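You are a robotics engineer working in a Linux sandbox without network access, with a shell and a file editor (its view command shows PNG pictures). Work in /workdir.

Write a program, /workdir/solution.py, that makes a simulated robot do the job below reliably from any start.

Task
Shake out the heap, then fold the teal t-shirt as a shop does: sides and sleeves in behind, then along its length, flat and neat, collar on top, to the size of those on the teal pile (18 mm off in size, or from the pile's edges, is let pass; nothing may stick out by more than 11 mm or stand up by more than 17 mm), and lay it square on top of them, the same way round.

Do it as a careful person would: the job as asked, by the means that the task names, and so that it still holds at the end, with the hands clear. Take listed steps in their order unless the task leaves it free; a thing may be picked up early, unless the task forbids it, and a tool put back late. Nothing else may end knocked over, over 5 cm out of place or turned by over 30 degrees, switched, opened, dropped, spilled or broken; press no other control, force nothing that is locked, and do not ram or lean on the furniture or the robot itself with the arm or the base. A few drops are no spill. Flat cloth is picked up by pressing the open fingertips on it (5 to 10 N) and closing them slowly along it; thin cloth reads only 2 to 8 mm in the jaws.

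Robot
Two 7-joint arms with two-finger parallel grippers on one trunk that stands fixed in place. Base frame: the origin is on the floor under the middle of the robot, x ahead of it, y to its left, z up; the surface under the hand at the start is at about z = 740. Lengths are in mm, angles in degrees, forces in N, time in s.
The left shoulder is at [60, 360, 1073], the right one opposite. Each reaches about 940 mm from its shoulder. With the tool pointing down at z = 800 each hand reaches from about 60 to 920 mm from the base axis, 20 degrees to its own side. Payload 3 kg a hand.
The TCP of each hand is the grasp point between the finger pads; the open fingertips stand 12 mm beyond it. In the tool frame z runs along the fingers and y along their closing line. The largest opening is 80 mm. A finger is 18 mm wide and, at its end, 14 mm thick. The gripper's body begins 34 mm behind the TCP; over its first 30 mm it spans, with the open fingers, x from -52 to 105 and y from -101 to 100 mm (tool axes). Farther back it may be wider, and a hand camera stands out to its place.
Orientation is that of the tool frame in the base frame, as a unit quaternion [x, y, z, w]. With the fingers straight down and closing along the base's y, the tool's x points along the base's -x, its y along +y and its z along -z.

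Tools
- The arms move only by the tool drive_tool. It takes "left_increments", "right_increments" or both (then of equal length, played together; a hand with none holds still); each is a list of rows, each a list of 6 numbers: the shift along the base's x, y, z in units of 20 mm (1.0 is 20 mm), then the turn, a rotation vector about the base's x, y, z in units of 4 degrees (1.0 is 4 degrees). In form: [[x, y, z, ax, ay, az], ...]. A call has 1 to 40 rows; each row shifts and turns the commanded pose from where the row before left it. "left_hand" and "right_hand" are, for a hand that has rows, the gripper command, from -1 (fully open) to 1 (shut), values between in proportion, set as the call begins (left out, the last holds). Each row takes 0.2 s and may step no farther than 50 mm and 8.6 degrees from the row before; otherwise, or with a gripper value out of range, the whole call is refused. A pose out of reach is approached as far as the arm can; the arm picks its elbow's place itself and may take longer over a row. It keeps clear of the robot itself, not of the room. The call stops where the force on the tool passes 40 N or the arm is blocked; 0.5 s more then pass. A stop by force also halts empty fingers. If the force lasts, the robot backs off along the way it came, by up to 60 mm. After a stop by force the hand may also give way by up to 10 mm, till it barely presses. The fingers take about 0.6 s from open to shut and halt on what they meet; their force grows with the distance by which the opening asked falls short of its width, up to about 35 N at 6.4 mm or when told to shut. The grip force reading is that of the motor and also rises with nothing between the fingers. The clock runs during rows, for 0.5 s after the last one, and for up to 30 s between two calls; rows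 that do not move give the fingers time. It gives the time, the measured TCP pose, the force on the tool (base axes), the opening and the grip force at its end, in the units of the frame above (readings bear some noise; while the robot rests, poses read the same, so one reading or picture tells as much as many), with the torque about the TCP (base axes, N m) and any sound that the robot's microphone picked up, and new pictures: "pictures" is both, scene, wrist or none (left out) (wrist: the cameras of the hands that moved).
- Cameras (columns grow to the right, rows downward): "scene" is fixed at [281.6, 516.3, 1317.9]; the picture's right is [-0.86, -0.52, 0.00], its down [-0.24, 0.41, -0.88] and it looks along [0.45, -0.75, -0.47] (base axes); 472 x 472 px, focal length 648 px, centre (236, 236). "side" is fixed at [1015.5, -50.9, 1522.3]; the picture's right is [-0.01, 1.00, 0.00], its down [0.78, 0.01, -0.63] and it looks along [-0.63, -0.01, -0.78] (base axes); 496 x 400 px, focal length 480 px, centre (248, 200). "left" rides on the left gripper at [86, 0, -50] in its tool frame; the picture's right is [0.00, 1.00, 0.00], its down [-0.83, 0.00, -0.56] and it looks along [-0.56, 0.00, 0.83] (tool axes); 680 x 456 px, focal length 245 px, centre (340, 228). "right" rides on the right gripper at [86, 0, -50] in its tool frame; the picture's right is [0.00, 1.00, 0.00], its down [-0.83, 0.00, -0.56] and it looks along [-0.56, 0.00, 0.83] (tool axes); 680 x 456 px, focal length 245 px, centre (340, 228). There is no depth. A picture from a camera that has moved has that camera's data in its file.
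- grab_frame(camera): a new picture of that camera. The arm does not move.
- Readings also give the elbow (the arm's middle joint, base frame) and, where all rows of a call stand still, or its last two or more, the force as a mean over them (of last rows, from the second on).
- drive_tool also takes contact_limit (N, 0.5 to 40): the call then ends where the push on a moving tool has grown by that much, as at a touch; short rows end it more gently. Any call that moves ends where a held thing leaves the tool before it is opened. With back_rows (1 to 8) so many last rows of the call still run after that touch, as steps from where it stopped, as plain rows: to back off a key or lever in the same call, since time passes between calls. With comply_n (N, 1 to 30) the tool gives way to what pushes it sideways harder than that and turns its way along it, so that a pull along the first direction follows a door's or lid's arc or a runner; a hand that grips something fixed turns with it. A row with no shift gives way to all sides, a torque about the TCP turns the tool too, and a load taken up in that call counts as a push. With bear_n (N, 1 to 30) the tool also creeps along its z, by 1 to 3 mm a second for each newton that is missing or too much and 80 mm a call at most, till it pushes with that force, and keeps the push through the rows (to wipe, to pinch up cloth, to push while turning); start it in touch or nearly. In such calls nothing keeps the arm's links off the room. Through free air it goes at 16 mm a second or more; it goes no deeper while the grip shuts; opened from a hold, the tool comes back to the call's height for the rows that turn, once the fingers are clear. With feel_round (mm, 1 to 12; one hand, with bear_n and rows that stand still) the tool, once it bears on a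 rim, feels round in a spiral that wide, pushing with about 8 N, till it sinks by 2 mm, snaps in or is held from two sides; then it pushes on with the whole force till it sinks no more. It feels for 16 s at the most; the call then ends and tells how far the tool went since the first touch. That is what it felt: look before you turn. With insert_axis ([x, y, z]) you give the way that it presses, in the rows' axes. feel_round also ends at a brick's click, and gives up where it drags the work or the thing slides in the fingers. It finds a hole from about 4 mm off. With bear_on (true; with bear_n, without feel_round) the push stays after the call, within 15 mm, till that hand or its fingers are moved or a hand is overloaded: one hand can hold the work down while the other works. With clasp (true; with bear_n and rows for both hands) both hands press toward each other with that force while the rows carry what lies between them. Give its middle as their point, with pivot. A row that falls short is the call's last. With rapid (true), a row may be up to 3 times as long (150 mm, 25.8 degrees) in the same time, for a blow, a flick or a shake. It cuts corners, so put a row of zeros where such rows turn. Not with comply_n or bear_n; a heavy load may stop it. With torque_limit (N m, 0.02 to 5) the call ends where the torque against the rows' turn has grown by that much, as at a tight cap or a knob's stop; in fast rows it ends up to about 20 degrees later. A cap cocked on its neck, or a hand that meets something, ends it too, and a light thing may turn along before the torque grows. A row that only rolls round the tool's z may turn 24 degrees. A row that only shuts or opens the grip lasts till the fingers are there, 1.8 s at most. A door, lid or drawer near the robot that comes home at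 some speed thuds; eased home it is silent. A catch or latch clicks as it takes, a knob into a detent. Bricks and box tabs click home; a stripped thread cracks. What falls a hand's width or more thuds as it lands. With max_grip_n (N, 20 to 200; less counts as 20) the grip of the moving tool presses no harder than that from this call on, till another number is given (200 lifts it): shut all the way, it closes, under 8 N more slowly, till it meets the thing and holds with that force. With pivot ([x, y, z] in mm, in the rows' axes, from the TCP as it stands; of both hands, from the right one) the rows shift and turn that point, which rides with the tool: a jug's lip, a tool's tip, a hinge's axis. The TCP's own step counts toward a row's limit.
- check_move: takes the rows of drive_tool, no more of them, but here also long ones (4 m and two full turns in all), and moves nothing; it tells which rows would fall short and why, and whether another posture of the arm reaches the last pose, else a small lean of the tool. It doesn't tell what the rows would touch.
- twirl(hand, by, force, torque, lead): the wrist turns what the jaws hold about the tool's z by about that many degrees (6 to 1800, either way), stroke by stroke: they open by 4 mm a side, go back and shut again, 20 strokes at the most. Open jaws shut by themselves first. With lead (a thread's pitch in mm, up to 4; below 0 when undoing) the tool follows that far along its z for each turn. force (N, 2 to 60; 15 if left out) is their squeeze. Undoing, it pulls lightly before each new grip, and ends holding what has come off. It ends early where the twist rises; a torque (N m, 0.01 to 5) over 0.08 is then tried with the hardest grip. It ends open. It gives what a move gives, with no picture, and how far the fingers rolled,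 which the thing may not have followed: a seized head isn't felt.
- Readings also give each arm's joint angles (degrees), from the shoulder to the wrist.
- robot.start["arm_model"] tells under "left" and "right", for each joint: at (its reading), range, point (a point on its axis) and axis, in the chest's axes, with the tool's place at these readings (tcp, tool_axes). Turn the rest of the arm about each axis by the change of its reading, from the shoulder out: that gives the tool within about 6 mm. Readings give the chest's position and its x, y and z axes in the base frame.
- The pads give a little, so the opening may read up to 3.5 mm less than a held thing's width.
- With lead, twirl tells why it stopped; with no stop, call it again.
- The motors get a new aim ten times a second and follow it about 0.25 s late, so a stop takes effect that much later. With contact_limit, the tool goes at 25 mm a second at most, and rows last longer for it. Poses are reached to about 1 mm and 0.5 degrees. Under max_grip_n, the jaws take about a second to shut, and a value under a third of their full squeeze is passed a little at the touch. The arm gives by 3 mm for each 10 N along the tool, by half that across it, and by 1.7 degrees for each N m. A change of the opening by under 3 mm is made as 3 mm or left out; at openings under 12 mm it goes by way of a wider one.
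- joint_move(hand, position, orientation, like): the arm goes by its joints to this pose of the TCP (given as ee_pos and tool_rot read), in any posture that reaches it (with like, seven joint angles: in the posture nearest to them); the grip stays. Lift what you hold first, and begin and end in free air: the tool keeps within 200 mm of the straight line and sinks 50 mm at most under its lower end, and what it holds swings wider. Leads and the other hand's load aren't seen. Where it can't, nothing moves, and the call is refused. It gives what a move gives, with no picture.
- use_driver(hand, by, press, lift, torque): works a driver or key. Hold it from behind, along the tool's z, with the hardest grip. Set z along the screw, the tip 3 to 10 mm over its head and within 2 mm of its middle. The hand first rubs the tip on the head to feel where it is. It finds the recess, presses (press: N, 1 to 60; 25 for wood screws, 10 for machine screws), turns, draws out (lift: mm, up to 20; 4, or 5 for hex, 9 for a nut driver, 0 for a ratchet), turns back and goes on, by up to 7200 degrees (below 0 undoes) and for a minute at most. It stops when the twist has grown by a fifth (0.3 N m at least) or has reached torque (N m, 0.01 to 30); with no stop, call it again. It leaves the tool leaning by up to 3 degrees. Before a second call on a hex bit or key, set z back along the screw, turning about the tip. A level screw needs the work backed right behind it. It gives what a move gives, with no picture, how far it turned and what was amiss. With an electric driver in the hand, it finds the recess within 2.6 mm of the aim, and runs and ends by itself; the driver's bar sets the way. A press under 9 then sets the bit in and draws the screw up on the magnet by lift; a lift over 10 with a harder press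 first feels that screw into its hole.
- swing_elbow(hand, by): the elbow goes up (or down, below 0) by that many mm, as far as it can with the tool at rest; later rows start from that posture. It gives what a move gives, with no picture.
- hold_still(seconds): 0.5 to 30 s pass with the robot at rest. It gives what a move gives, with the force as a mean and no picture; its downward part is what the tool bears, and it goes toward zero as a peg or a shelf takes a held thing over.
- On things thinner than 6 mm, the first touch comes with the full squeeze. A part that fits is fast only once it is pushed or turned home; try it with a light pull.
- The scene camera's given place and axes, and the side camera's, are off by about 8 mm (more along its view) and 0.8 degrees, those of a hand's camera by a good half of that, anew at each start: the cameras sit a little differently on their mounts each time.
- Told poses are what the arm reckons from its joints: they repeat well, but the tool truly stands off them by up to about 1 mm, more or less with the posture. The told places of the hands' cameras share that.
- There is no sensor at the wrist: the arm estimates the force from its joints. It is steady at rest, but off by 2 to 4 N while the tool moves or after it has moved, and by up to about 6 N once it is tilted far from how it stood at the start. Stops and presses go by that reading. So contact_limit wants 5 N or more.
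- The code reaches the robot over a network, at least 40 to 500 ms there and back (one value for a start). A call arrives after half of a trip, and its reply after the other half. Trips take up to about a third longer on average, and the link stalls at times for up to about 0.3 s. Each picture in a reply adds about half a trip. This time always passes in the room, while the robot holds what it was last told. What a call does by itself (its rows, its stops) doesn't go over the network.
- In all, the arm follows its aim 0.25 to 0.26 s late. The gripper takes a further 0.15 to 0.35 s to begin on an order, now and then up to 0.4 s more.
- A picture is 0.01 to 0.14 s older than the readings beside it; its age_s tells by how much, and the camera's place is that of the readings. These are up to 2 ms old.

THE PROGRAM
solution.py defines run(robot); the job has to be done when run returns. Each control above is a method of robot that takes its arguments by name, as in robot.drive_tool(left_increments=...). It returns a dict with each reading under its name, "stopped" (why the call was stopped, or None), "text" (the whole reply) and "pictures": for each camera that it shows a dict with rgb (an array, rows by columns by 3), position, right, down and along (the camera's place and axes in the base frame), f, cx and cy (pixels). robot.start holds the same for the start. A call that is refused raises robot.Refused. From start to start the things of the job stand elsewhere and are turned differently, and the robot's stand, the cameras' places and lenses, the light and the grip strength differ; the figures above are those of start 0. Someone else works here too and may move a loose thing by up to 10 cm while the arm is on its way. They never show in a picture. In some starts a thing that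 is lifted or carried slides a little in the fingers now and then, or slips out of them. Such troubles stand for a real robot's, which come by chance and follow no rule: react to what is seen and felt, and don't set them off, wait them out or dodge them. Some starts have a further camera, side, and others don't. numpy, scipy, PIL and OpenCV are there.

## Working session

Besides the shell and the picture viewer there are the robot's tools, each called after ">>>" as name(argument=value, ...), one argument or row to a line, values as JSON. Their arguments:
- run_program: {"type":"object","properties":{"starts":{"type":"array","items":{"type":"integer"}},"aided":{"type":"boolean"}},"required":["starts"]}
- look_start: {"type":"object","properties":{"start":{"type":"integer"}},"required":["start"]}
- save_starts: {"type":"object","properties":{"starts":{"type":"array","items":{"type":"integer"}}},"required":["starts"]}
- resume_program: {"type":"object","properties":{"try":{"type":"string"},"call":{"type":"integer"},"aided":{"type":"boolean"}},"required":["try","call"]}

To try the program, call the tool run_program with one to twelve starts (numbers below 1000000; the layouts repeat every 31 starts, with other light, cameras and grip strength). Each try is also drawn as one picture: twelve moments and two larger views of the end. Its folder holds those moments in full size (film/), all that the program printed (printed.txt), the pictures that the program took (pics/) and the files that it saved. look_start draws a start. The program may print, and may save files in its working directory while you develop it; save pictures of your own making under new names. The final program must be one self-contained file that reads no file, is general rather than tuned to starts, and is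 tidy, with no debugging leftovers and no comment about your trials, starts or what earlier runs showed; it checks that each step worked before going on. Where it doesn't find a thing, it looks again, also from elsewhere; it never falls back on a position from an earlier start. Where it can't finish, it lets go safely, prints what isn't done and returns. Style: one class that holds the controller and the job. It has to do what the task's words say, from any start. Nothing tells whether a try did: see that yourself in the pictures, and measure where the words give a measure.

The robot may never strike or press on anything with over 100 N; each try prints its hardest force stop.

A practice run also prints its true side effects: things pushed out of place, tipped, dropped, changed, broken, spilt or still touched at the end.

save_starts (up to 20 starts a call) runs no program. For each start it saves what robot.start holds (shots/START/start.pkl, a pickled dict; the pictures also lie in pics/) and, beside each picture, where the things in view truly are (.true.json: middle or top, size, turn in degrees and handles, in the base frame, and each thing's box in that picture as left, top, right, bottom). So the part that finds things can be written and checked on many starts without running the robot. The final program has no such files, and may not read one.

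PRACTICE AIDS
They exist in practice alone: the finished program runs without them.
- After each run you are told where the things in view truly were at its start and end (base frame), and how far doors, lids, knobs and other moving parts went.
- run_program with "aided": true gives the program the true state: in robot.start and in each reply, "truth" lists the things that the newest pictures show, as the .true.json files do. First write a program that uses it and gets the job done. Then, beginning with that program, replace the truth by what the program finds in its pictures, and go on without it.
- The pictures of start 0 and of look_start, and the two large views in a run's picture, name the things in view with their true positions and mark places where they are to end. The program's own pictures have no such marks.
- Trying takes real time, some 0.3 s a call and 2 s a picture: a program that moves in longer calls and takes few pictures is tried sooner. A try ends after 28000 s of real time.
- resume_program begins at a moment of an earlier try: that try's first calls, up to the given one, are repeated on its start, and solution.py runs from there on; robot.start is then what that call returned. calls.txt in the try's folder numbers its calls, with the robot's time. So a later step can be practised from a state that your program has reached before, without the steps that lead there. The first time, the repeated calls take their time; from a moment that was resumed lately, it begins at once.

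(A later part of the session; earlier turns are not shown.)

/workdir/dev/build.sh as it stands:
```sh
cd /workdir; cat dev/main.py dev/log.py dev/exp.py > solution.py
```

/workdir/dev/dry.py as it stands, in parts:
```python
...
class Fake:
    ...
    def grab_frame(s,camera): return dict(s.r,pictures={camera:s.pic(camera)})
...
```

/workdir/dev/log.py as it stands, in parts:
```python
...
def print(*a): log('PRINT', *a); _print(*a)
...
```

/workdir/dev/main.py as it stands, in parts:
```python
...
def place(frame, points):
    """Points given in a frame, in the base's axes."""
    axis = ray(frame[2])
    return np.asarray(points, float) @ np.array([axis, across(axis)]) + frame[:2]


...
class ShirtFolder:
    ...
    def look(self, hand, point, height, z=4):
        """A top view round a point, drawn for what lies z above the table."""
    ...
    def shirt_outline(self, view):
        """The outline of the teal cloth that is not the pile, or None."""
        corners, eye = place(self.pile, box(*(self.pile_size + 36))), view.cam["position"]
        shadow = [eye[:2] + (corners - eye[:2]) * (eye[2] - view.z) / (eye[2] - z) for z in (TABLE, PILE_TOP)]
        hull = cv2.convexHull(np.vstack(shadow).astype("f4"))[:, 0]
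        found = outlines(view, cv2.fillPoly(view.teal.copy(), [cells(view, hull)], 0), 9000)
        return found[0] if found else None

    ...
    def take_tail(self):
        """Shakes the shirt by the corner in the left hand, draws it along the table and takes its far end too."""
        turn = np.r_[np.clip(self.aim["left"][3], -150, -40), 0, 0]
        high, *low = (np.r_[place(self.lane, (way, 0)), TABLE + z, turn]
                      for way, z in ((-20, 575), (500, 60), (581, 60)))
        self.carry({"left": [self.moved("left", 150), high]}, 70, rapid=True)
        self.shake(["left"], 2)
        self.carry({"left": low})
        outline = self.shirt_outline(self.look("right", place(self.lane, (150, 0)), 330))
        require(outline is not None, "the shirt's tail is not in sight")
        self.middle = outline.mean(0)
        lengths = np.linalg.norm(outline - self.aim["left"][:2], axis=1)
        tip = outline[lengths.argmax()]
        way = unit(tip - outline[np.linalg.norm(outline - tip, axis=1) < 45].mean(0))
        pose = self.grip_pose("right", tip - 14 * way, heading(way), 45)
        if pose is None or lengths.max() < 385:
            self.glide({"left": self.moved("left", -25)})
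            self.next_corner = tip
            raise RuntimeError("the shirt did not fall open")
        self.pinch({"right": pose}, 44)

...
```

View /tmp/q.png

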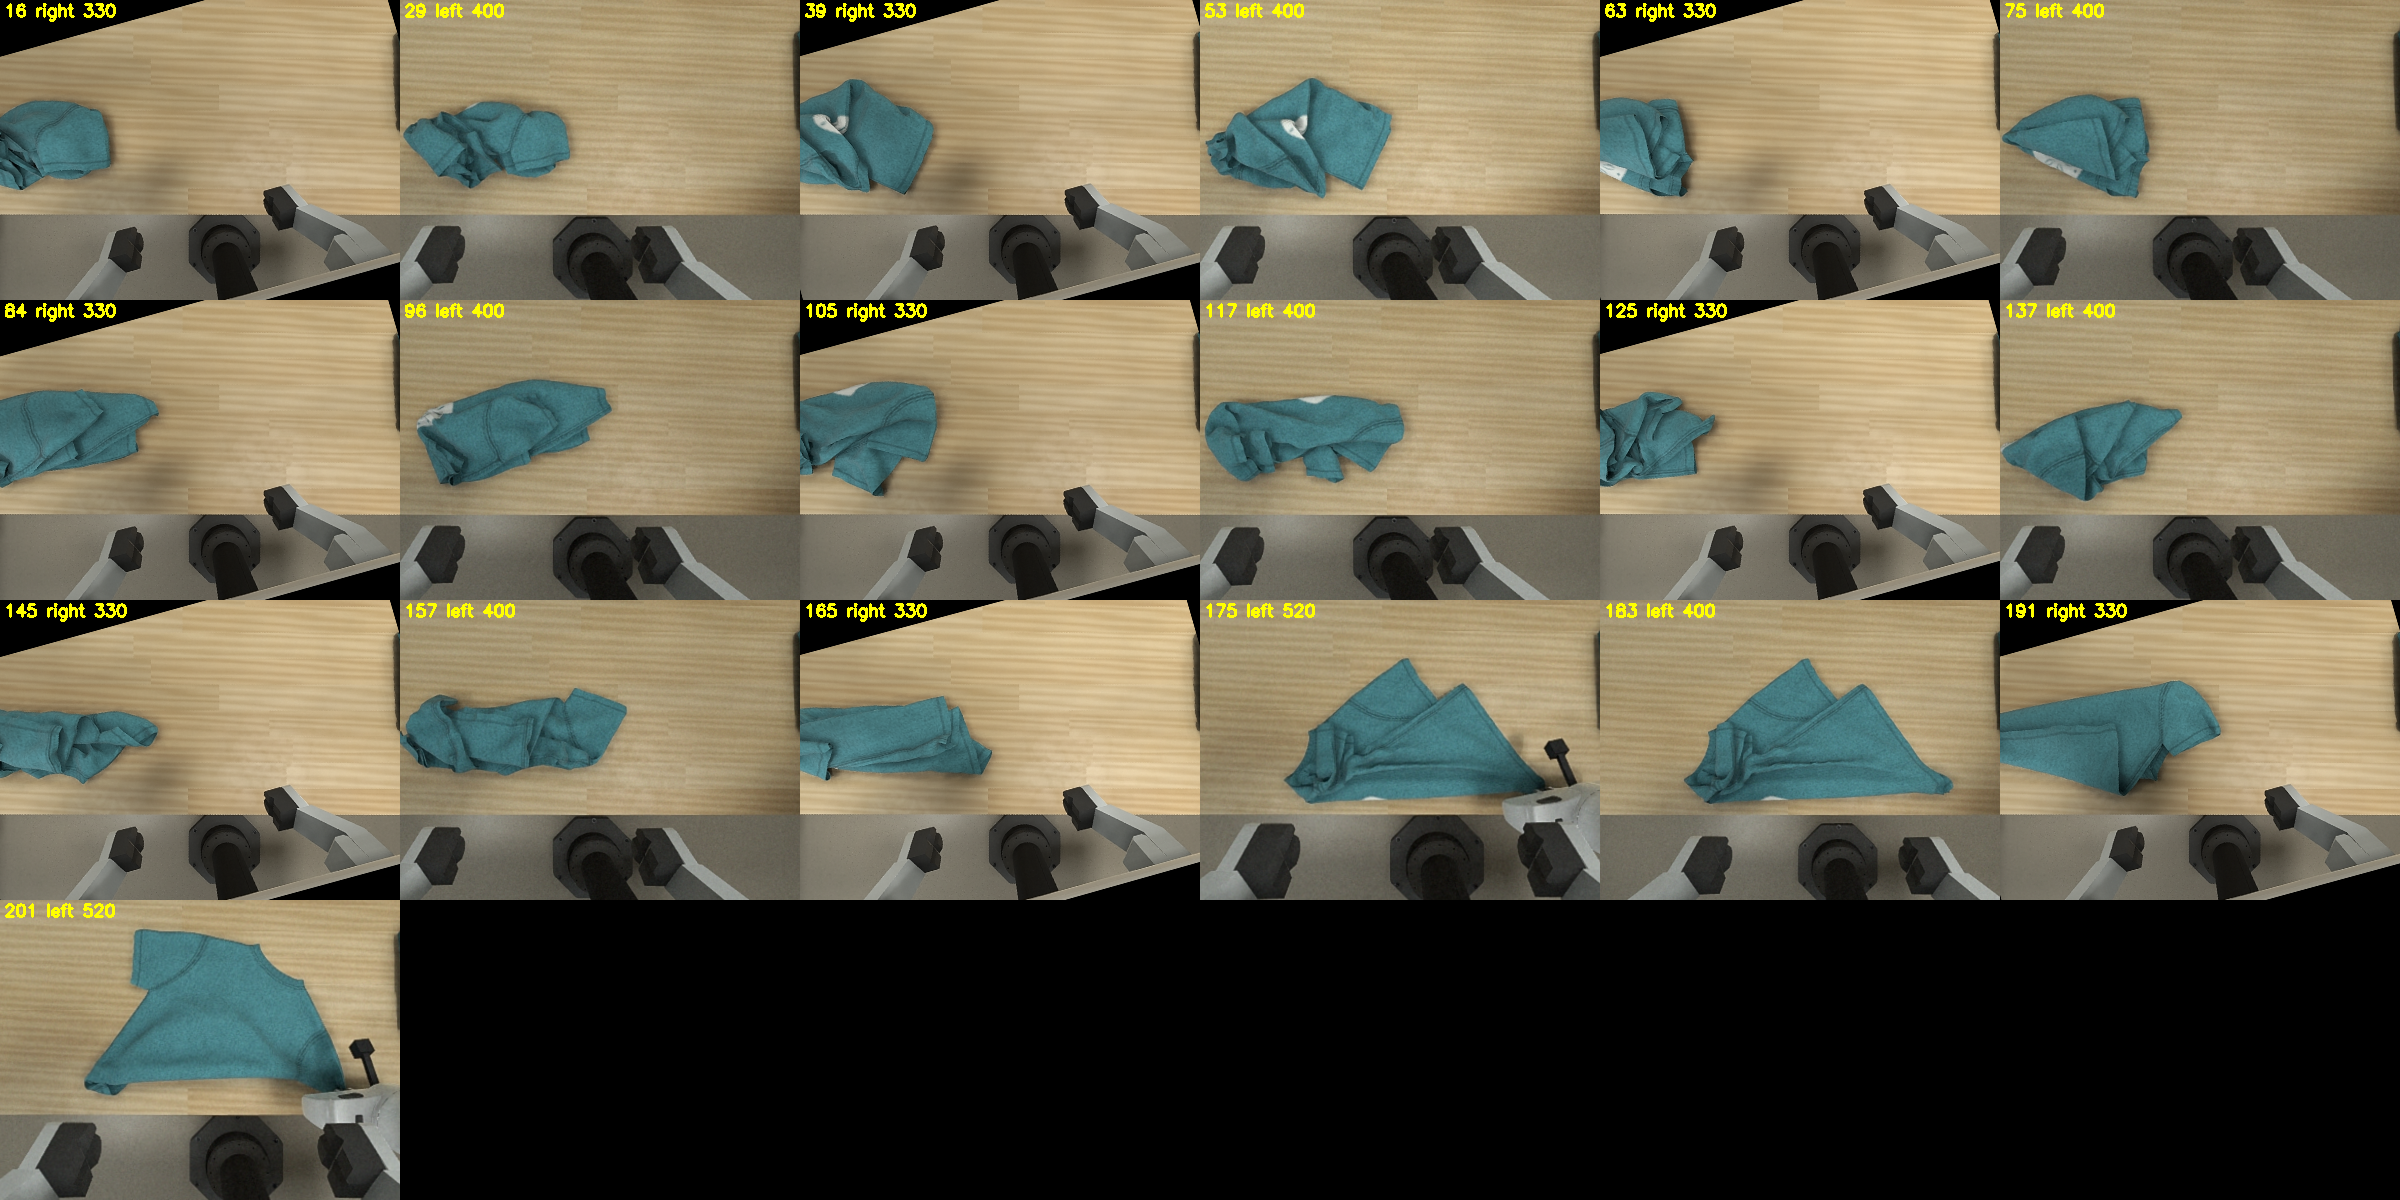

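```bash
cd /workdir; python3 - <<'EOF'
s=open('dev/main.py').read()
def rep(a,b):
    global s
    assert s.count(a)==1,a
    s=s.replace(a,b)
rep('''        outline = self.shirt_outline(self.look("right", place(self.lane, (150, 0)), 330))
''','''        self.outline = outline = self.shirt_outline(self.look("right", place(self.lane, (150, 0)), 330))
''')
open('dev/main.py','w').write(s)
EOF
cp dev/main.py dev/main_057.py; cp dev/main.py solution.py; diff dev/main_055.py solution.py; python3 -m pyflakes solution.py 2>&1 | head; python3 -c "import ast;ast.parse(open('solution.py').read())"; awk 'length>120' solution.py; grep -n "open(\|imwrite\|save" solution.py
```

```text
36c36
< TRIES = 14
---
> TRIES = 24
349a350,361
> def loose_sleeves(outline, edge):
>     """The square corners on an outline's far side whose edges are too short to be the hem's, the nearest first."""
>     points, _ = trace(outline, 3.0)
>     depth, found = local(edge, points)[:, 0], []
>     for tip, way in tips(outline):
>         i = np.linalg.norm(points - tip, axis=1).argmin()
>         a, b, *far = (points[(i + k) % len(points)] - tip for k in (-15, 15, -55, 55))
>         if depth[i] > depth.min() + 100 and unit(a) @ unit(b) > -0.5 and np.linalg.norm(far, axis=1).min() < 148:
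>             found.append((tip, way))
>     return sorted(found, key=lambda corner: local(edge, corner[0])[0])
> 
> 
361c373
<         self.face_up = self.laid = self.cramped = False
---
>         self.face_up = self.laid = self.cramped = self.half_open = False
716a729,730
>         if self.half_open:
>             grips[:0] = [(tip - 22 * way, heading(way), 44) for tip, way in loose_sleeves(outline, self.edge)]
721c735
<         missed, self.missed, self.next_corner = self.missed, np.zeros(2), None
---
>         missed, self.missed, self.next_corner, self.half_open = self.missed, np.zeros(2), None, False
739c753
<         outline = self.shirt_outline(self.look("right", place(self.lane, (150, 0)), 330))
---
>         self.outline = outline = self.shirt_outline(self.look("right", place(self.lane, (150, 0)), 330))
776a791
>             self.half_open = True
python3.13: No module named pyflakes
```

>>> run_program(
  starts=[334,335,336,337,338,339,340,341,342,343,344,345],
)

```text
start 334: the program ran to its end; ended at 189 s after 77 calls; force stops 0; side effects: none; picture: runs/057_start334/film.png
truly, at the start (base frame, mm): teal t-shirt middle [628.0, 31.0, 770.0], its own corners (two of the hem, then the upper outer ends) [[560.0, 74.0, 742.0], [608.0, 7.0, 745.0], [590.0, -47.0, 741.0], [602.0, 133.0, 741.0]], the middle of its top edge [714.0, -22.0, 749.0], 18% lying open; folded teal t-shirt middle [637.0, -282.0, 771.0], turned -97.0 degrees; folded teal t-shirt middle [647.0, -285.0, 750.0], turned -100.0 degrees
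truly, at the end (base frame, mm): teal t-shirt middle [626.0, -276.0, 793.0], its own corners (two of the hem, then the upper outer ends) [[768.0, -222.0, 800.0], [721.0, -342.0, 793.0], [677.0, -253.0, 796.0], [668.0, -283.0, 786.0]], the middle of its top edge [741.0, -292.0, 795.0], 26% lying open; folded teal t-shirt middle [637.0, -282.0, 771.0], turned -97.0 degrees; folded teal t-shirt middle [647.0, -285.0, 750.0], turned -100.0 degrees

start 335: the program ran to its end; ended at 181 s after 77 calls; force stops 0; side effects: none; picture: runs/057_start335/film.png
truly, at the start (base frame, mm): teal t-shirt middle [640.0, 87.0, 770.0], its own corners (two of the hem, then the upper outer ends) [[559.0, 87.0, 742.0], [636.0, 56.0, 745.0], [650.0, 1.0, 741.0], [563.0, 159.0, 741.0]], the middle of its top edge [742.0, 89.0, 749.0], 18% lying open; folded teal t-shirt middle [574.0, -233.0, 771.0], turned -97.0 degrees; folded teal t-shirt middle [583.0, -236.0, 750.0], turned -100.0 degrees
truly, at the end (base frame, mm): teal t-shirt middle [560.0, -235.0, 794.0], its own corners (two of the hem, then the upper outer ends) [[677.0, -185.0, 787.0], [665.0, -302.0, 791.0], [604.0, -196.0, 801.0], [593.0, -257.0, 787.0]], the middle of its top edge [676.0, -252.0, 786.0], 27% lying open; folded teal t-shirt middle [574.0, -233.0, 771.0], turned -97.0 degrees; folded teal t-shirt middle [583.0, -236.0, 750.0], turned -100.0 degrees

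start 336: the program ran to its end; ended at 201 s after 80 calls; force stops 0; side effects: none; picture: runs/057_start336/film.png
truly, at the start (base frame, mm): teal t-shirt middle [544.0, 139.0, 770.0], its own corners (two of the hem, then the upper outer ends) [[477.0, 182.0, 742.0], [525.0, 115.0, 745.0], [507.0, 61.0, 741.0], [519.0, 241.0, 741.0]], the middle of its top edge [631.0, 85.0, 749.0], 18% lying open; folded teal t-shirt middle [482.0, -200.0, 771.0], turned -93.0 degrees; folded teal t-shirt middle [491.0, -200.0, 750.0], turned -96.0 degrees
truly, at the end (base frame, mm): teal t-shirt middle [468.0, -203.0, 793.0], its own corners (two of the hem, then the upper outer ends) [[596.0, -147.0, 787.0], [576.0, -275.0, 788.0], [519.0, -177.0, 801.0], [506.0, -227.0, 787.0]], the middle of its top edge [587.0, -215.0, 786.0], 28% lying open; folded teal t-shirt middle [482.0, -200.0, 771.0], turned -93.0 degrees; folded teal t-shirt middle [491.0, -200.0, 750.0], turned -96.0 degrees

start 337: the program ran to its end; ended at 328 s after 153 calls; force stops 0; side effects: none; picture: runs/057_start337/film.png
truly, at the start (base frame, mm): teal t-shirt middle [694.0, 101.0, 770.0], its own corners (two of the hem, then the upper outer ends) [[613.0, 96.0, 742.0], [692.0, 70.0, 745.0], [709.0, 16.0, 741.0], [614.0, 169.0, 741.0]], the middle of its top edge [795.0, 108.0, 749.0], 17% lying open; folded teal t-shirt middle [634.0, -183.0, 771.0], turned -84.0 degrees; folded teal t-shirt middle [646.0, -174.0, 750.0], turned -87.0 degrees
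truly, at the end (base frame, mm): teal t-shirt middle [621.0, -181.0, 794.0], its own corners (two of the hem, then the upper outer ends) [[737.0, -125.0, 783.0], [736.0, -219.0, 788.0], [651.0, -132.0, 798.0], [658.0, -215.0, 790.0]], the middle of its top edge [742.0, -174.0, 789.0], 26% lying open; folded teal t-shirt middle [634.0, -183.0, 771.0], turned -84.0 degrees; folded teal t-shirt middle [646.0, -174.0, 750.0], turned -87.0 degrees
Setback: the shirt did not fall open.
Setback: the hands did not hold a sleeve and the hem.
Setback: the hands did not hold a sleeve and the hem.

start 338: the program ran to its end; ended at 186 s after 80 calls; force stops 1, the hardest at 40 N; side effects: none; picture: runs/057_start338/film.png
truly, at the start (base frame, mm): teal t-shirt middle [666.0, 107.0, 770.0], its own corners (two of the hem, then the upper outer ends) [[585.0, 105.0, 742.0], [663.0, 76.0, 745.0], [677.0, 21.0, 741.0], [588.0, 178.0, 741.0]], the middle of its top edge [768.0, 110.0, 749.0], 18% lying open; folded teal t-shirt middle [558.0, -172.0, 771.0], turned -92.0 degrees; folded teal t-shirt middle [567.0, -170.0, 750.0], turned -94.0 degrees
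truly, at the end (base frame, mm): teal t-shirt middle [546.0, -178.0, 793.0], its own corners (two of the hem, then the upper outer ends) [[669.0, -131.0, 786.0], [653.0, -217.0, 791.0], [596.0, -141.0, 796.0], [578.0, -188.0, 792.0]], the middle of its top edge [665.0, -204.0, 785.0], 27% lying open; folded teal t-shirt middle [558.0, -172.0, 771.0], turned -92.0 degrees; folded teal t-shirt middle [567.0, -170.0, 750.0], turned -94.0 degrees

start 339: the program ran to its end; ended at 197 s after 84 calls; force stops 1, the hardest at 40 N; side effects: none; picture: runs/057_start339/film.png
truly, at the start (base frame, mm): teal t-shirt middle [687.0, 64.0, 770.0], its own corners (two of the hem, then the upper outer ends) [[649.0, 135.0, 742.0], [658.0, 53.0, 745.0], [616.0, 15.0, 741.0], [714.0, 165.0, 741.0]], the middle of its top edge [736.0, -25.0, 749.0], 18% lying open; folded teal t-shirt middle [557.0, -167.0, 771.0], turned -140.0 degrees; folded teal t-shirt middle [562.0, -174.0, 750.0], turned -143.0 degrees
truly, at the end (base frame, mm): teal t-shirt middle [517.0, -185.0, 792.0], its own corners (two of the hem, then the upper outer ends) [[603.0, -280.0, 783.0], [535.0, -260.0, 789.0], [551.0, -234.0, 797.0], [531.0, -217.0, 793.0]], the middle of its top edge [587.0, -290.0, 784.0], 29% lying open; folded teal t-shirt middle [525.0, -190.0, 771.0], turned -144.0 degrees; folded teal t-shirt middle [528.0, -200.0, 750.0], turned -146.0 degrees

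start 340: the program ran to its end; ended at 219 s after 77 calls; force stops 0; side effects: none; picture: runs/057_start340/film.png
truly, at the start (base frame, mm): teal t-shirt middle [586.0, 77.0, 770.0], its own corners (two of the hem, then the upper outer ends) [[507.0, 65.0, 742.0], [587.0, 46.0, 745.0], [609.0, -6.0, 741.0], [500.0, 137.0, 741.0]], the middle of its top edge [687.0, 94.0, 749.0], 18% lying open; folded teal t-shirt middle [457.0, -250.0, 771.0], turned -91.0 degrees; folded teal t-shirt middle [466.0, -248.0, 750.0], turned -94.0 degrees
truly, at the end (base frame, mm): teal t-shirt middle [442.0, -256.0, 793.0], its own corners (two of the hem, then the upper outer ends) [[562.0, -186.0, 787.0], [551.0, -299.0, 793.0], [494.0, -241.0, 799.0], [476.0, -269.0, 786.0]], the middle of its top edge [562.0, -270.0, 789.0], 27% lying open; folded teal t-shirt middle [457.0, -250.0, 771.0], turned -91.0 degrees; folded teal t-shirt middle [466.0, -248.0, 750.0], turned -94.0 degrees

start 341: the program ran to its end; ended at 359 s after 153 calls; force stops 1, the hardest at 40 N; side effects: none; picture: runs/057_start341/film.png
truly, at the start (base frame, mm): teal t-shirt middle [666.0, 7.0, 770.0], its own corners (two of the hem, then the upper outer ends) [[593.0, 38.0, 742.0], [651.0, -20.0, 745.0], [642.0, -76.0, 741.0], [625.0, 103.0, 741.0]], the middle of its top edge [761.0, -32.0, 749.0], 18% lying open; folded teal t-shirt middle [652.0, -269.0, 771.0], turned -82.0 degrees; folded teal t-shirt middle [664.0, -259.0, 750.0], turned -85.0 degrees
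truly, at the end (base frame, mm): teal t-shirt middle [636.0, -270.0, 793.0], its own corners (two of the hem, then the upper outer ends) [[766.0, -212.0, 792.0], [752.0, -286.0, 794.0], [662.0, -228.0, 796.0], [685.0, -295.0, 792.0]], the middle of its top edge [749.0, -261.0, 799.0], 27% lying open; folded teal t-shirt middle [652.0, -269.0, 771.0], turned -82.0 degrees; folded teal t-shirt middle [664.0, -259.0, 750.0], turned -85.0 degrees
Setback: the shirt did not fall open.
Setback: the hands did not hold a sleeve and the hem.
Setback: the hands did not hold a sleeve and the hem.

start 342: the program ran to its end; ended at 190 s after 77 calls; force stops 0; side effects: none; picture: runs/057_start342/film.png
truly, at the start (base frame, mm): teal t-shirt middle [431.0, -31.0, 770.0], its own corners (two of the hem, then the upper outer ends) [[354.0, -8.0, 742.0], [419.0, -59.0, 745.0], [416.0, -116.0, 741.0], [379.0, 60.0, 741.0]], the middle of its top edge [529.0, -60.0, 749.0], 18% lying open; folded teal t-shirt middle [476.0, -321.0, 771.0], turned -90.0 degrees; folded teal t-shirt middle [485.0, -317.0, 750.0], turned -92.0 degrees
truly, at the end (base frame, mm): teal t-shirt middle [462.0, -323.0, 794.0], its own corners (two of the hem, then the upper outer ends) [[578.0, -250.0, 784.0], [573.0, -368.0, 787.0], [508.0, -285.0, 798.0], [490.0, -339.0, 799.0]], the middle of its top edge [584.0, -329.0, 787.0], 27% lying open; folded teal t-shirt middle [476.0, -321.0, 771.0], turned -90.0 degrees; folded teal t-shirt middle [485.0, -317.0, 750.0], turned -92.0 degrees

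start 343: the program ran to its end; ended at 207 s after 78 calls; force stops 1, the hardest at 40 N; side effects: none; picture: runs/057_start343/film.png
truly, at the start (base frame, mm): teal t-shirt middle [666.0, 5.0, 770.0], its own corners (two of the hem, then the upper outer ends) [[601.0, 53.0, 742.0], [644.0, -17.0, 745.0], [622.0, -70.0, 741.0], [648.0, 109.0, 741.0]], the middle of its top edge [748.0, -55.0, 749.0], 18% lying open; folded teal t-shirt middle [648.0, -283.0, 771.0], turned -81.0 degrees; folded teal t-shirt middle [660.0, -271.0, 750.0], turned -83.0 degrees
truly, at the end (base frame, mm): teal t-shirt middle [633.0, -285.0, 794.0], its own corners (two of the hem, then the upper outer ends) [[735.0, -260.0, 787.0], [747.0, -298.0, 791.0], [686.0, -258.0, 807.0], [674.0, -299.0, 791.0]], the middle of its top edge [756.0, -262.0, 790.0], 27% lying open; folded teal t-shirt middle [648.0, -283.0, 771.0], turned -81.0 degrees; folded teal t-shirt middle [660.0, -271.0, 750.0], turned -83.0 degrees

start 344: the program ran to its end; ended at 248 s after 111 calls; force stops 0; side effects: none; picture: runs/057_start344/film.png
truly, at the start (base frame, mm): teal t-shirt middle [511.0, 6.0, 770.0], its own corners (two of the hem, then the upper outer ends) [[448.0, 56.0, 742.0], [489.0, -15.0, 745.0], [465.0, -67.0, 741.0], [496.0, 110.0, 741.0]], the middle of its top edge [592.0, -56.0, 749.0], 18% lying open; folded teal t-shirt middle [576.0, -276.0, 771.0], turned -83.0 degrees; folded teal t-shirt middle [588.0, -266.0, 750.0], turned -86.0 degrees
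truly, at the end (base frame, mm): teal t-shirt middle [561.0, -280.0, 794.0], its own corners (two of the hem, then the upper outer ends) [[684.0, -234.0, 786.0], [659.0, -331.0, 790.0], [612.0, -256.0, 801.0], [584.0, -269.0, 793.0]], the middle of its top edge [683.0, -272.0, 789.0], 26% lying open; folded teal t-shirt middle [576.0, -276.0, 771.0], turned -83.0 degrees; folded teal t-shirt middle [588.0, -266.0, 750.0], turned -86.0 degrees
Setback: the hands did not hold a sleeve and the hem.

start 345: the program ran to its end; ended at 696 s after 318 calls; force stops 2, the hardest at 40 N; side effects: none; picture: runs/057_start345/film.png
truly, at the start (base frame, mm): teal t-shirt middle [600.0, 162.0, 770.0], its own corners (two of the hem, then the upper outer ends) [[521.0, 150.0, 742.0], [601.0, 131.0, 745.0], [623.0, 79.0, 741.0], [513.0, 221.0, 741.0]], the middle of its top edge [700.0, 180.0, 749.0], 18% lying open; folded teal t-shirt middle [524.0, -157.0, 771.0], turned -89.0 degrees; folded teal t-shirt middle [532.0, -153.0, 750.0], turned -91.0 degrees
truly, at the end (base frame, mm): teal t-shirt middle [507.0, -161.0, 794.0], its own corners (two of the hem, then the upper outer ends) [[633.0, -124.0, 787.0], [615.0, -182.0, 792.0], [549.0, -126.0, 799.0], [550.0, -183.0, 794.0]], the middle of its top edge [626.0, -173.0, 788.0], 27% lying open; folded teal t-shirt middle [524.0, -157.0, 771.0], turned -88.0 degrees; folded teal t-shirt middle [532.0, -153.0, 750.0], turned -91.0 degrees
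Setback: the shirt did not fall open.
Setback: the hands did not hold a sleeve and the hem.
Setback: the hands did not hold a sleeve and the hem.
Setback: the hands did not hold a sleeve and the hem.
Setback: the hands did not hold a sleeve and the hem.
Setback: the shirt does not lie square on the pile.
Setback: the shirt did not fall open.
```

```bash
cd /workdir; python3 dev/judge.py '057_start*'
```

```text
057_start334 1/1 pile [636, -281, -9] [220, 197] u -121..123 v -99..112 size 244x212 print [[-46, 0]] jut [3]
057_start335 1/1 pile [572, -235, -9] [222, 198] u -123..118 v -107..105 size 241x212 print [[-46, -3]] jut [-2]
057_start336 1/1 pile [481, -201, -5] [222, 199] u -122..118 v -115..108 size 240x223 print [[-49, -1]] jut [1]
057_start337 1/1 pile [634, -184, 4] [223, 200] u -125..120 v -99..105 size 245x204 print [[-45, 7]] jut [-1]
057_start338 1/1 pile [556, -173, -3] [222, 198] u -126..119 v -110..97 size 246x207 print [[-42, -14]] jut [-5]
057_start339 1/1 pile [523, -192, -56] [221, 197] u -127..128 v -114..104 size 256x218 print [[-36, 2]] jut [-2]
057_start340 1/1 pile [455, -251, -3] [222, 198] u -127..118 v -113..98 size 244x211 print [[-51, -8]] jut [3]
057_start341 1/1 pile [652, -269, 6] [223, 200] u -127..119 v -104..111 size 246x215 print [[-51, 2]] jut [4]
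057_start342 1/1 pile [474, -322, -1] [223, 199] u -124..121 v -108..99 size 245x207 print [[-45, -2]] jut [0]
057_start343 1/1 pile [647, -284, 8] [222, 198] u -126..118 v -102..104 size 244x206 print [[-46, 2]] jut [-2]
057_start344 1/1 pile [575, -277, 5] [222, 198] u -123..118 v -108..100 size 241x207 print [[-44, 6]] jut [-4]
057_start345 1/2 pile [520, -158, 0] [223, 200] u -128..109 v -118..112 size 237x230 print [[-51, 3]] jut [-6]
057_start345 2/2 pile [522, -158, 0] [222, 200] u -128..116 v -103..100 size 244x203 print [[-44, -9]] jut [-6]
```

View /tmp/m.png

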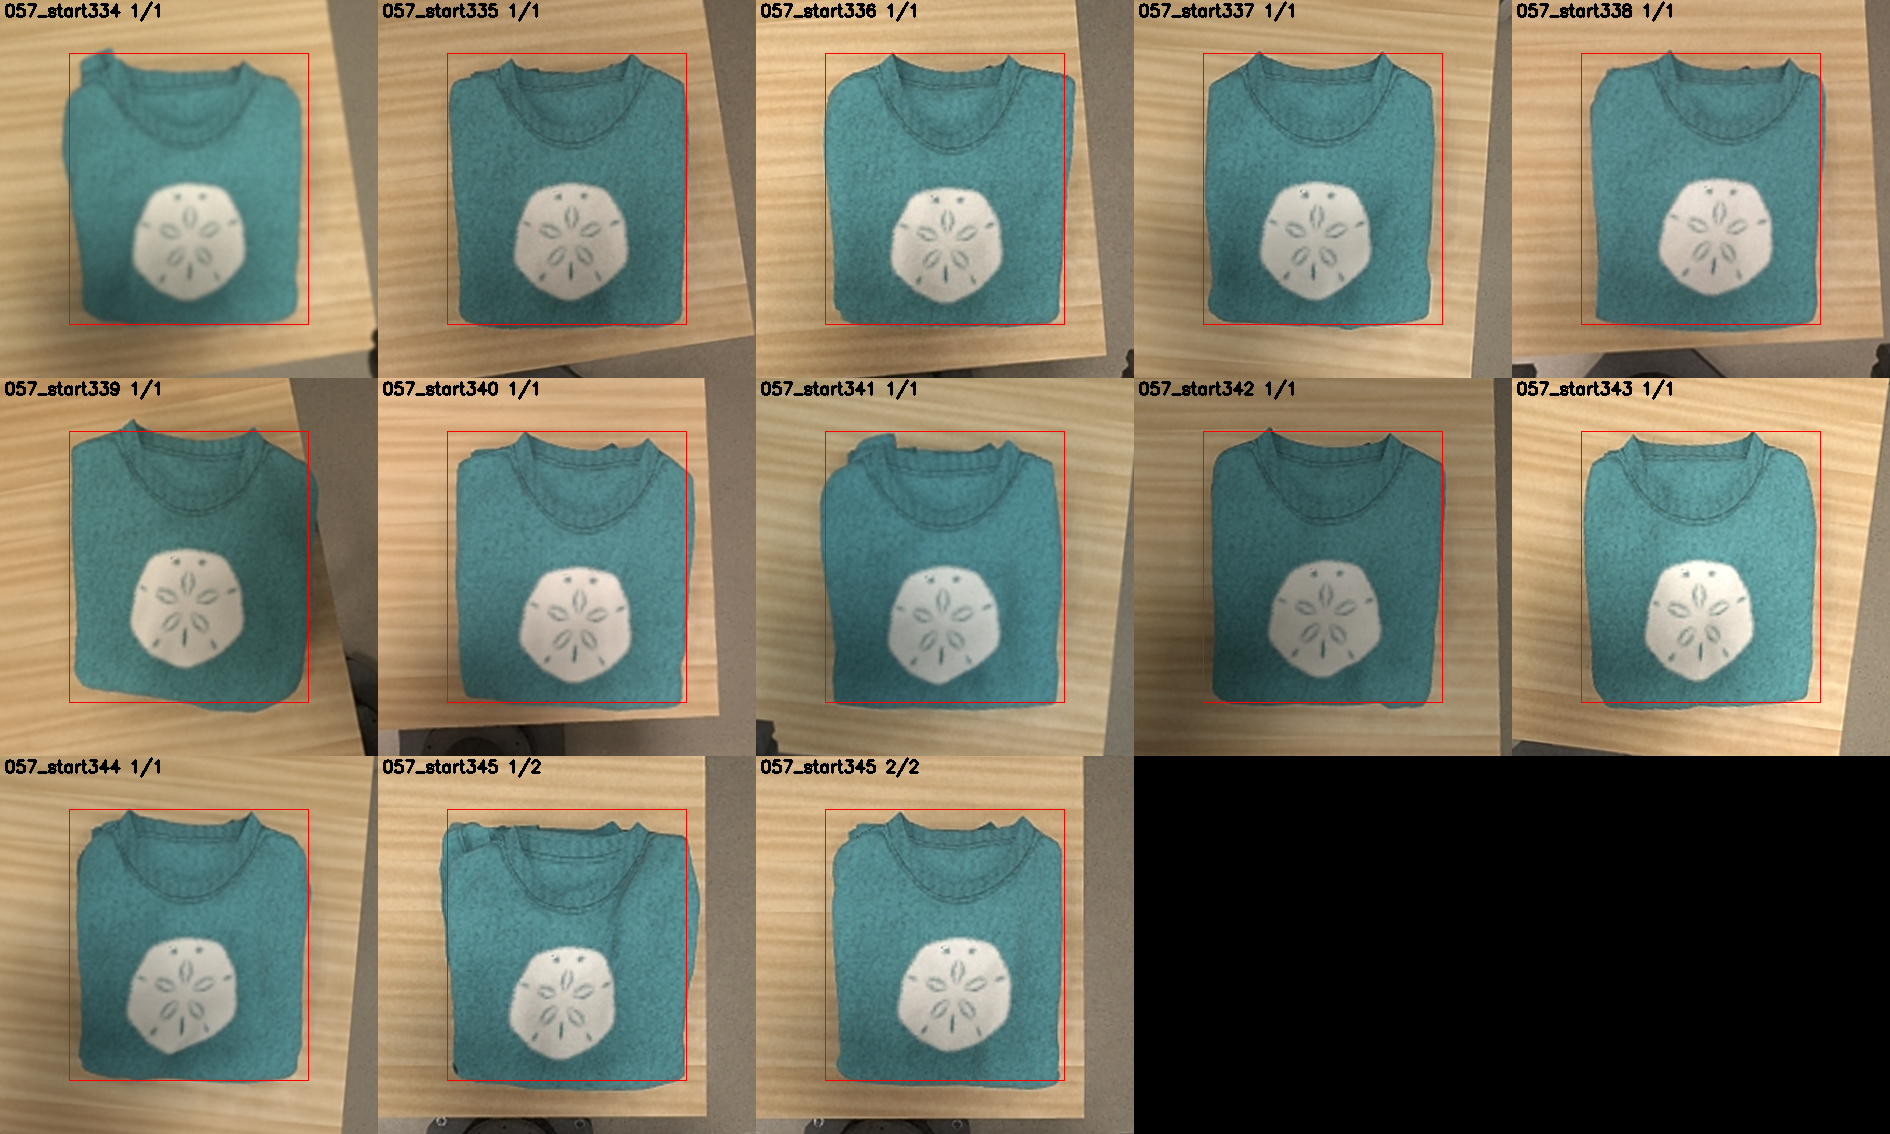

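```bash
cd /workdir; cmp solution.py dev/main_057.py && cmp solution.py runs/057_start334/solution.py && echo saved; for s in $(seq 334 345); do echo -n "$s: "; tail -1 runs/057_start$s/calls.txt; done
cat > solution.py <<'EOF'
def run(robot):
    for thing in robot.start.get("truth") or robot.grab_frame(camera="right").get("truth") or []:
        print(thing["name"], thing.get("top_z"), thing.get("foot_top_z"), thing["centre"])
EOF
```

```text
saved
334: 77 188.1 s drive_tool
335: 77 181.2 s drive_tool
336: 80 200.7 s drive_tool
337: 153 328.0 s drive_tool
338: 80 185.6 s drive_tool
339: 84 196.9 s drive_tool
340: 77 218.5 s drive_tool
341: 153 359.1 s drive_tool
342: 77 190.2 s drive_tool
343: 78 206.7 s drive_tool
344: 111 247.5 s drive_tool
345: 318 695.4 s drive_tool
```

>>> resume_program(
  try="057_start343",
  call=78,
  aided=true,
)

```text
start 343: the program ran to its end; ended at 207 s after 0 calls; force stops 1, the hardest at 40 N; side effects: none; picture: runs/058_start343/film.png
truly, at the start (base frame, mm): teal t-shirt middle [666.0, 5.0, 770.0], its own corners (two of the hem, then the upper outer ends) [[601.0, 53.0, 742.0], [644.0, -17.0, 745.0], [622.0, -70.0, 741.0], [648.0, 109.0, 741.0]], the middle of its top edge [748.0, -55.0, 749.0], 18% lying open; folded teal t-shirt middle [648.0, -283.0, 771.0], turned -81.0 degrees; folded teal t-shirt middle [660.0, -271.0, 750.0], turned -83.0 degrees
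truly, at the end (base frame, mm): teal t-shirt middle [633.0, -285.0, 794.0], its own corners (two of the hem, then the upper outer ends) [[735.0, -260.0, 787.0], [747.0, -298.0, 791.0], [686.0, -258.0, 807.0], [674.0, -299.0, 791.0]], the middle of its top edge [756.0, -262.0, 790.0], 27% lying open; folded teal t-shirt middle [648.0, -283.0, 771.0], turned -81.0 degrees; folded teal t-shirt middle [660.0, -271.0, 750.0], turned -83.0 degrees
teal t-shirt 815.0 None [633.0, -285.0, 794.0]
folded teal t-shirt None [761.0, 781.0] [648.0, -283.0, 771.0]
folded teal t-shirt None [738.0, 762.0] [660.0, -271.0, 750.0]
```

>>> resume_program(
  try="057_start334",
  call=77,
  aided=true,
)

```text
start 334: the program ran to its end; ended at 189 s after 0 calls; force stops 0; side effects: none; picture: runs/059_start334/film.png
truly, at the start (base frame, mm): teal t-shirt middle [628.0, 31.0, 770.0], its own corners (two of the hem, then the upper outer ends) [[560.0, 74.0, 742.0], [608.0, 7.0, 745.0], [590.0, -47.0, 741.0], [602.0, 133.0, 741.0]], the middle of its top edge [714.0, -22.0, 749.0], 18% lying open; folded teal t-shirt middle [637.0, -282.0, 771.0], turned -97.0 degrees; folded teal t-shirt middle [647.0, -285.0, 750.0], turned -100.0 degrees
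truly, at the end (base frame, mm): teal t-shirt middle [626.0, -276.0, 793.0], its own corners (two of the hem, then the upper outer ends) [[768.0, -222.0, 800.0], [721.0, -342.0, 793.0], [677.0, -253.0, 796.0], [668.0, -283.0, 786.0]], the middle of its top edge [741.0, -292.0, 795.0], 26% lying open; folded teal t-shirt middle [637.0, -282.0, 771.0], turned -97.0 degrees; folded teal t-shirt middle [647.0, -285.0, 750.0], turned -100.0 degrees
teal t-shirt 812.0 None [626.0, -276.0, 793.0]
folded teal t-shirt None [761.0, 781.0] [637.0, -282.0, 771.0]
folded teal t-shirt None [738.0, 762.0] [647.0, -285.0, 750.0]
```

>>> resume_program(
  try="057_start335",
  call=77,
  aided=true,
)

```text
start 335: the program ran to its end; ended at 181 s after 0 calls; force stops 0; side effects: none; picture: runs/060_start335/film.png
truly, at the start (base frame, mm): teal t-shirt middle [640.0, 87.0, 770.0], its own corners (two of the hem, then the upper outer ends) [[559.0, 87.0, 742.0], [636.0, 56.0, 745.0], [650.0, 1.0, 741.0], [563.0, 159.0, 741.0]], the middle of its top edge [742.0, 89.0, 749.0], 18% lying open; folded teal t-shirt middle [574.0, -233.0, 771.0], turned -97.0 degrees; folded teal t-shirt middle [583.0, -236.0, 750.0], turned -100.0 degrees
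truly, at the end (base frame, mm): teal t-shirt middle [560.0, -235.0, 794.0], its own corners (two of the hem, then the upper outer ends) [[677.0, -185.0, 787.0], [665.0, -302.0, 791.0], [604.0, -196.0, 801.0], [593.0, -257.0, 787.0]], the middle of its top edge [676.0, -252.0, 786.0], 27% lying open; folded teal t-shirt middle [574.0, -233.0, 771.0], turned -97.0 degrees; folded teal t-shirt middle [583.0, -236.0, 750.0], turned -100.0 degrees
teal t-shirt 811.0 None [560.0, -235.0, 794.0]
folded teal t-shirt None [761.0, 781.0] [574.0, -233.0, 771.0]
folded teal t-shirt None [738.0, 762.0] [583.0, -236.0, 750.0]
```

>>> resume_program(
  try="057_start336",
  call=80,
  aided=true,
)

```text
start 336: the program ran to its end; ended at 201 s after 0 calls; force stops 0; side effects: none; picture: runs/061_start336/film.png
truly, at the start (base frame, mm): teal t-shirt middle [544.0, 139.0, 770.0], its own corners (two of the hem, then the upper outer ends) [[477.0, 182.0, 742.0], [525.0, 115.0, 745.0], [507.0, 61.0, 741.0], [519.0, 241.0, 741.0]], the middle of its top edge [631.0, 85.0, 749.0], 18% lying open; folded teal t-shirt middle [482.0, -200.0, 771.0], turned -93.0 degrees; folded teal t-shirt middle [491.0, -200.0, 750.0], turned -96.0 degrees
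truly, at the end (base frame, mm): teal t-shirt middle [468.0, -203.0, 793.0], its own corners (two of the hem, then the upper outer ends) [[596.0, -147.0, 787.0], [576.0, -275.0, 788.0], [519.0, -177.0, 801.0], [506.0, -227.0, 787.0]], the middle of its top edge [587.0, -215.0, 786.0], 28% lying open; folded teal t-shirt middle [482.0, -200.0, 771.0], turned -93.0 degrees; folded teal t-shirt middle [491.0, -200.0, 750.0], turned -96.0 degrees
teal t-shirt 815.0 None [468.0, -203.0, 793.0]
folded teal t-shirt None [761.0, 781.0] [482.0, -200.0, 771.0]
folded teal t-shirt None [738.0, 762.0] [491.0, -200.0, 750.0]
```

>>> resume_program(
  try="057_start337",
  call=153,
  aided=true,
)

```text
start 337: the program ran to its end; ended at 328 s after 0 calls; force stops 0; side effects: none; picture: runs/062_start337/film.png
truly, at the start (base frame, mm): teal t-shirt middle [694.0, 101.0, 770.0], its own corners (two of the hem, then the upper outer ends) [[613.0, 96.0, 742.0], [692.0, 70.0, 745.0], [709.0, 16.0, 741.0], [614.0, 169.0, 741.0]], the middle of its top edge [795.0, 108.0, 749.0], 17% lying open; folded teal t-shirt middle [634.0, -183.0, 771.0], turned -84.0 degrees; folded teal t-shirt middle [646.0, -174.0, 750.0], turned -87.0 degrees
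truly, at the end (base frame, mm): teal t-shirt middle [621.0, -181.0, 794.0], its own corners (two of the hem, then the upper outer ends) [[737.0, -125.0, 783.0], [736.0, -219.0, 788.0], [651.0, -132.0, 798.0], [658.0, -215.0, 790.0]], the middle of its top edge [742.0, -174.0, 789.0], 26% lying open; folded teal t-shirt middle [634.0, -183.0, 771.0], turned -84.0 degrees; folded teal t-shirt middle [646.0, -174.0, 750.0], turned -87.0 degrees
teal t-shirt 812.0 None [621.0, -181.0, 794.0]
folded teal t-shirt None [761.0, 781.0] [634.0, -183.0, 771.0]
folded teal t-shirt None [738.0, 762.0] [646.0, -174.0, 750.0]
```

>>> resume_program(
  try="057_start338",
  call=80,
  aided=true,
)

```text
start 338: the program ran to its end; ended at 186 s after 0 calls; force stops 1, the hardest at 40 N; side effects: none; picture: runs/063_start338/film.png
truly, at the start (base frame, mm): teal t-shirt middle [666.0, 107.0, 770.0], its own corners (two of the hem, then the upper outer ends) [[585.0, 105.0, 742.0], [663.0, 76.0, 745.0], [677.0, 21.0, 741.0], [588.0, 178.0, 741.0]], the middle of its top edge [768.0, 110.0, 749.0], 18% lying open; folded teal t-shirt middle [558.0, -172.0, 771.0], turned -92.0 degrees; folded teal t-shirt middle [567.0, -170.0, 750.0], turned -94.0 degrees
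truly, at the end (base frame, mm): teal t-shirt middle [546.0, -178.0, 793.0], its own corners (two of the hem, then the upper outer ends) [[669.0, -131.0, 786.0], [653.0, -217.0, 791.0], [596.0, -141.0, 796.0], [578.0, -188.0, 792.0]], the middle of its top edge [665.0, -204.0, 785.0], 27% lying open; folded teal t-shirt middle [558.0, -172.0, 771.0], turned -92.0 degrees; folded teal t-shirt middle [567.0, -170.0, 750.0], turned -94.0 degrees
teal t-shirt 812.0 None [546.0, -178.0, 793.0]
folded teal t-shirt None [761.0, 781.0] [558.0, -172.0, 771.0]
folded teal t-shirt None [738.0, 762.0] [567.0, -170.0, 750.0]
```

>>> resume_program(
  try="057_start339",
  call=84,
  aided=true,
)

```text
start 339: the program ran to its end; ended at 197 s after 0 calls; force stops 1, the hardest at 40 N; side effects: none; picture: runs/064_start339/film.png
truly, at the start (base frame, mm): teal t-shirt middle [687.0, 64.0, 770.0], its own corners (two of the hem, then the upper outer ends) [[649.0, 135.0, 742.0], [658.0, 53.0, 745.0], [616.0, 15.0, 741.0], [714.0, 165.0, 741.0]], the middle of its top edge [736.0, -25.0, 749.0], 18% lying open; folded teal t-shirt middle [557.0, -167.0, 771.0], turned -140.0 degrees; folded teal t-shirt middle [562.0, -174.0, 750.0], turned -143.0 degrees
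truly, at the end (base frame, mm): teal t-shirt middle [517.0, -185.0, 792.0], its own corners (two of the hem, then the upper outer ends) [[603.0, -280.0, 783.0], [535.0, -260.0, 789.0], [551.0, -234.0, 797.0], [531.0, -217.0, 793.0]], the middle of its top edge [587.0, -290.0, 784.0], 29% lying open; folded teal t-shirt middle [525.0, -190.0, 771.0], turned -144.0 degrees; folded teal t-shirt middle [528.0, -200.0, 750.0], turned -146.0 degrees
teal t-shirt 811.0 None [517.0, -185.0, 792.0]
folded teal t-shirt None [761.0, 781.0] [525.0, -190.0, 771.0]
folded teal t-shirt None [738.0, 762.0] [528.0, -200.0, 750.0]
```

```bash
cd /workdir; head -5 solution.py; cp solution.py dev/probe.py; cp dev/main_057.py solution.py; cmp solution.py runs/057_start334/solution.py && cmp solution.py runs/057_start345/solution.py && echo "restored: identical to the file of run 057"; wc -l solution.py; ls runs | tail -10
```

```text
def run(robot):
    for thing in robot.start.get("truth") or robot.grab_frame(camera="right").get("truth") or []:
        print(thing["name"], thing.get("top_z"), thing.get("foot_top_z"), thing["centre"])
restored: identical to the file of run 057
1074 solution.py
057_start343
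057_start344
057_start345
058_start343
059_start334
060_start335
061_start336
062_start337
063_start338
064_start339
```

```bash
cd /workdir; cp dev/probe.py solution.py
```

```text
(no output)
```

>>> resume_program(
  try="057_start340",
  call=77,
  aided=true,
)

```text
start 340: the program ran to its end; ended at 219 s after 0 calls; force stops 0; side effects: none; picture: runs/065_start340/film.png
truly, at the start (base frame, mm): teal t-shirt middle [586.0, 77.0, 770.0], its own corners (two of the hem, then the upper outer ends) [[507.0, 65.0, 742.0], [587.0, 46.0, 745.0], [609.0, -6.0, 741.0], [500.0, 137.0, 741.0]], the middle of its top edge [687.0, 94.0, 749.0], 18% lying open; folded teal t-shirt middle [457.0, -250.0, 771.0], turned -91.0 degrees; folded teal t-shirt middle [466.0, -248.0, 750.0], turned -94.0 degrees
truly, at the end (base frame, mm): teal t-shirt middle [442.0, -256.0, 793.0], its own corners (two of the hem, then the upper outer ends) [[562.0, -186.0, 787.0], [551.0, -299.0, 793.0], [494.0, -241.0, 799.0], [476.0, -269.0, 786.0]], the middle of its top edge [562.0, -270.0, 789.0], 27% lying open; folded teal t-shirt middle [457.0, -250.0, 771.0], turned -91.0 degrees; folded teal t-shirt middle [466.0, -248.0, 750.0], turned -94.0 degrees
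teal t-shirt 810.0 None [442.0, -256.0, 793.0]
folded teal t-shirt None [761.0, 781.0] [457.0, -250.0, 771.0]
folded teal t-shirt None [738.0, 762.0] [466.0, -248.0, 750.0]
```

>>> resume_program(
  try="057_start341",
  call=153,
  aided=true,
)

```text
start 341: the program ran to its end; ended at 359 s after 0 calls; force stops 1, the hardest at 40 N; side effects: none; picture: runs/066_start341/film.png
truly, at the start (base frame, mm): teal t-shirt middle [666.0, 7.0, 770.0], its own corners (two of the hem, then the upper outer ends) [[593.0, 38.0, 742.0], [651.0, -20.0, 745.0], [642.0, -76.0, 741.0], [625.0, 103.0, 741.0]], the middle of its top edge [761.0, -32.0, 749.0], 18% lying open; folded teal t-shirt middle [652.0, -269.0, 771.0], turned -82.0 degrees; folded teal t-shirt middle [664.0, -259.0, 750.0], turned -85.0 degrees
truly, at the end (base frame, mm): teal t-shirt middle [636.0, -270.0, 793.0], its own corners (two of the hem, then the upper outer ends) [[766.0, -212.0, 792.0], [752.0, -286.0, 794.0], [662.0, -228.0, 796.0], [685.0, -295.0, 792.0]], the middle of its top edge [749.0, -261.0, 799.0], 27% lying open; folded teal t-shirt middle [652.0, -269.0, 771.0], turned -82.0 degrees; folded teal t-shirt middle [664.0, -259.0, 750.0], turned -85.0 degrees
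teal t-shirt 811.0 None [636.0, -270.0, 793.0]
folded teal t-shirt None [761.0, 781.0] [652.0, -269.0, 771.0]
folded teal t-shirt None [738.0, 762.0] [664.0, -259.0, 750.0]
```

>>> resume_program(
  try="057_start342",
  call=77,
  aided=true,
)

```text
start 342: the program ran to its end; ended at 190 s after 0 calls; force stops 0; side effects: none; picture: runs/067_start342/film.png
truly, at the start (base frame, mm): teal t-shirt middle [431.0, -31.0, 770.0], its own corners (two of the hem, then the upper outer ends) [[354.0, -8.0, 742.0], [419.0, -59.0, 745.0], [416.0, -116.0, 741.0], [379.0, 60.0, 741.0]], the middle of its top edge [529.0, -60.0, 749.0], 18% lying open; folded teal t-shirt middle [476.0, -321.0, 771.0], turned -90.0 degrees; folded teal t-shirt middle [485.0, -317.0, 750.0], turned -92.0 degrees
truly, at the end (base frame, mm): teal t-shirt middle [462.0, -323.0, 794.0], its own corners (two of the hem, then the upper outer ends) [[578.0, -250.0, 784.0], [573.0, -368.0, 787.0], [508.0, -285.0, 798.0], [490.0, -339.0, 799.0]], the middle of its top edge [584.0, -329.0, 787.0], 27% lying open; folded teal t-shirt middle [476.0, -321.0, 771.0], turned -90.0 degrees; folded teal t-shirt middle [485.0, -317.0, 750.0], turned -92.0 degrees
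teal t-shirt 814.0 None [462.0, -323.0, 794.0]
folded teal t-shirt None [761.0, 781.0] [476.0, -321.0, 771.0]
folded teal t-shirt None [738.0, 762.0] [485.0, -317.0, 750.0]
```

>>> resume_program(
  try="057_start344",
  call=111,
  aided=true,
)

```text
start 344: the program ran to its end; ended at 248 s after 0 calls; force stops 0; side effects: none; picture: runs/068_start344/film.png
truly, at the start (base frame, mm): teal t-shirt middle [511.0, 6.0, 770.0], its own corners (two of the hem, then the upper outer ends) [[448.0, 56.0, 742.0], [489.0, -15.0, 745.0], [465.0, -67.0, 741.0], [496.0, 110.0, 741.0]], the middle of its top edge [592.0, -56.0, 749.0], 18% lying open; folded teal t-shirt middle [576.0, -276.0, 771.0], turned -83.0 degrees; folded teal t-shirt middle [588.0, -266.0, 750.0], turned -86.0 degrees
truly, at the end (base frame, mm): teal t-shirt middle [561.0, -280.0, 794.0], its own corners (two of the hem, then the upper outer ends) [[684.0, -234.0, 786.0], [659.0, -331.0, 790.0], [612.0, -256.0, 801.0], [584.0, -269.0, 793.0]], the middle of its top edge [683.0, -272.0, 789.0], 26% lying open; folded teal t-shirt middle [576.0, -276.0, 771.0], turned -83.0 degrees; folded teal t-shirt middle [588.0, -266.0, 750.0], turned -86.0 degrees
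teal t-shirt 816.0 None [561.0, -280.0, 794.0]
folded teal t-shirt None [761.0, 781.0] [576.0, -276.0, 771.0]
folded teal t-shirt None [738.0, 762.0] [588.0, -266.0, 750.0]
```

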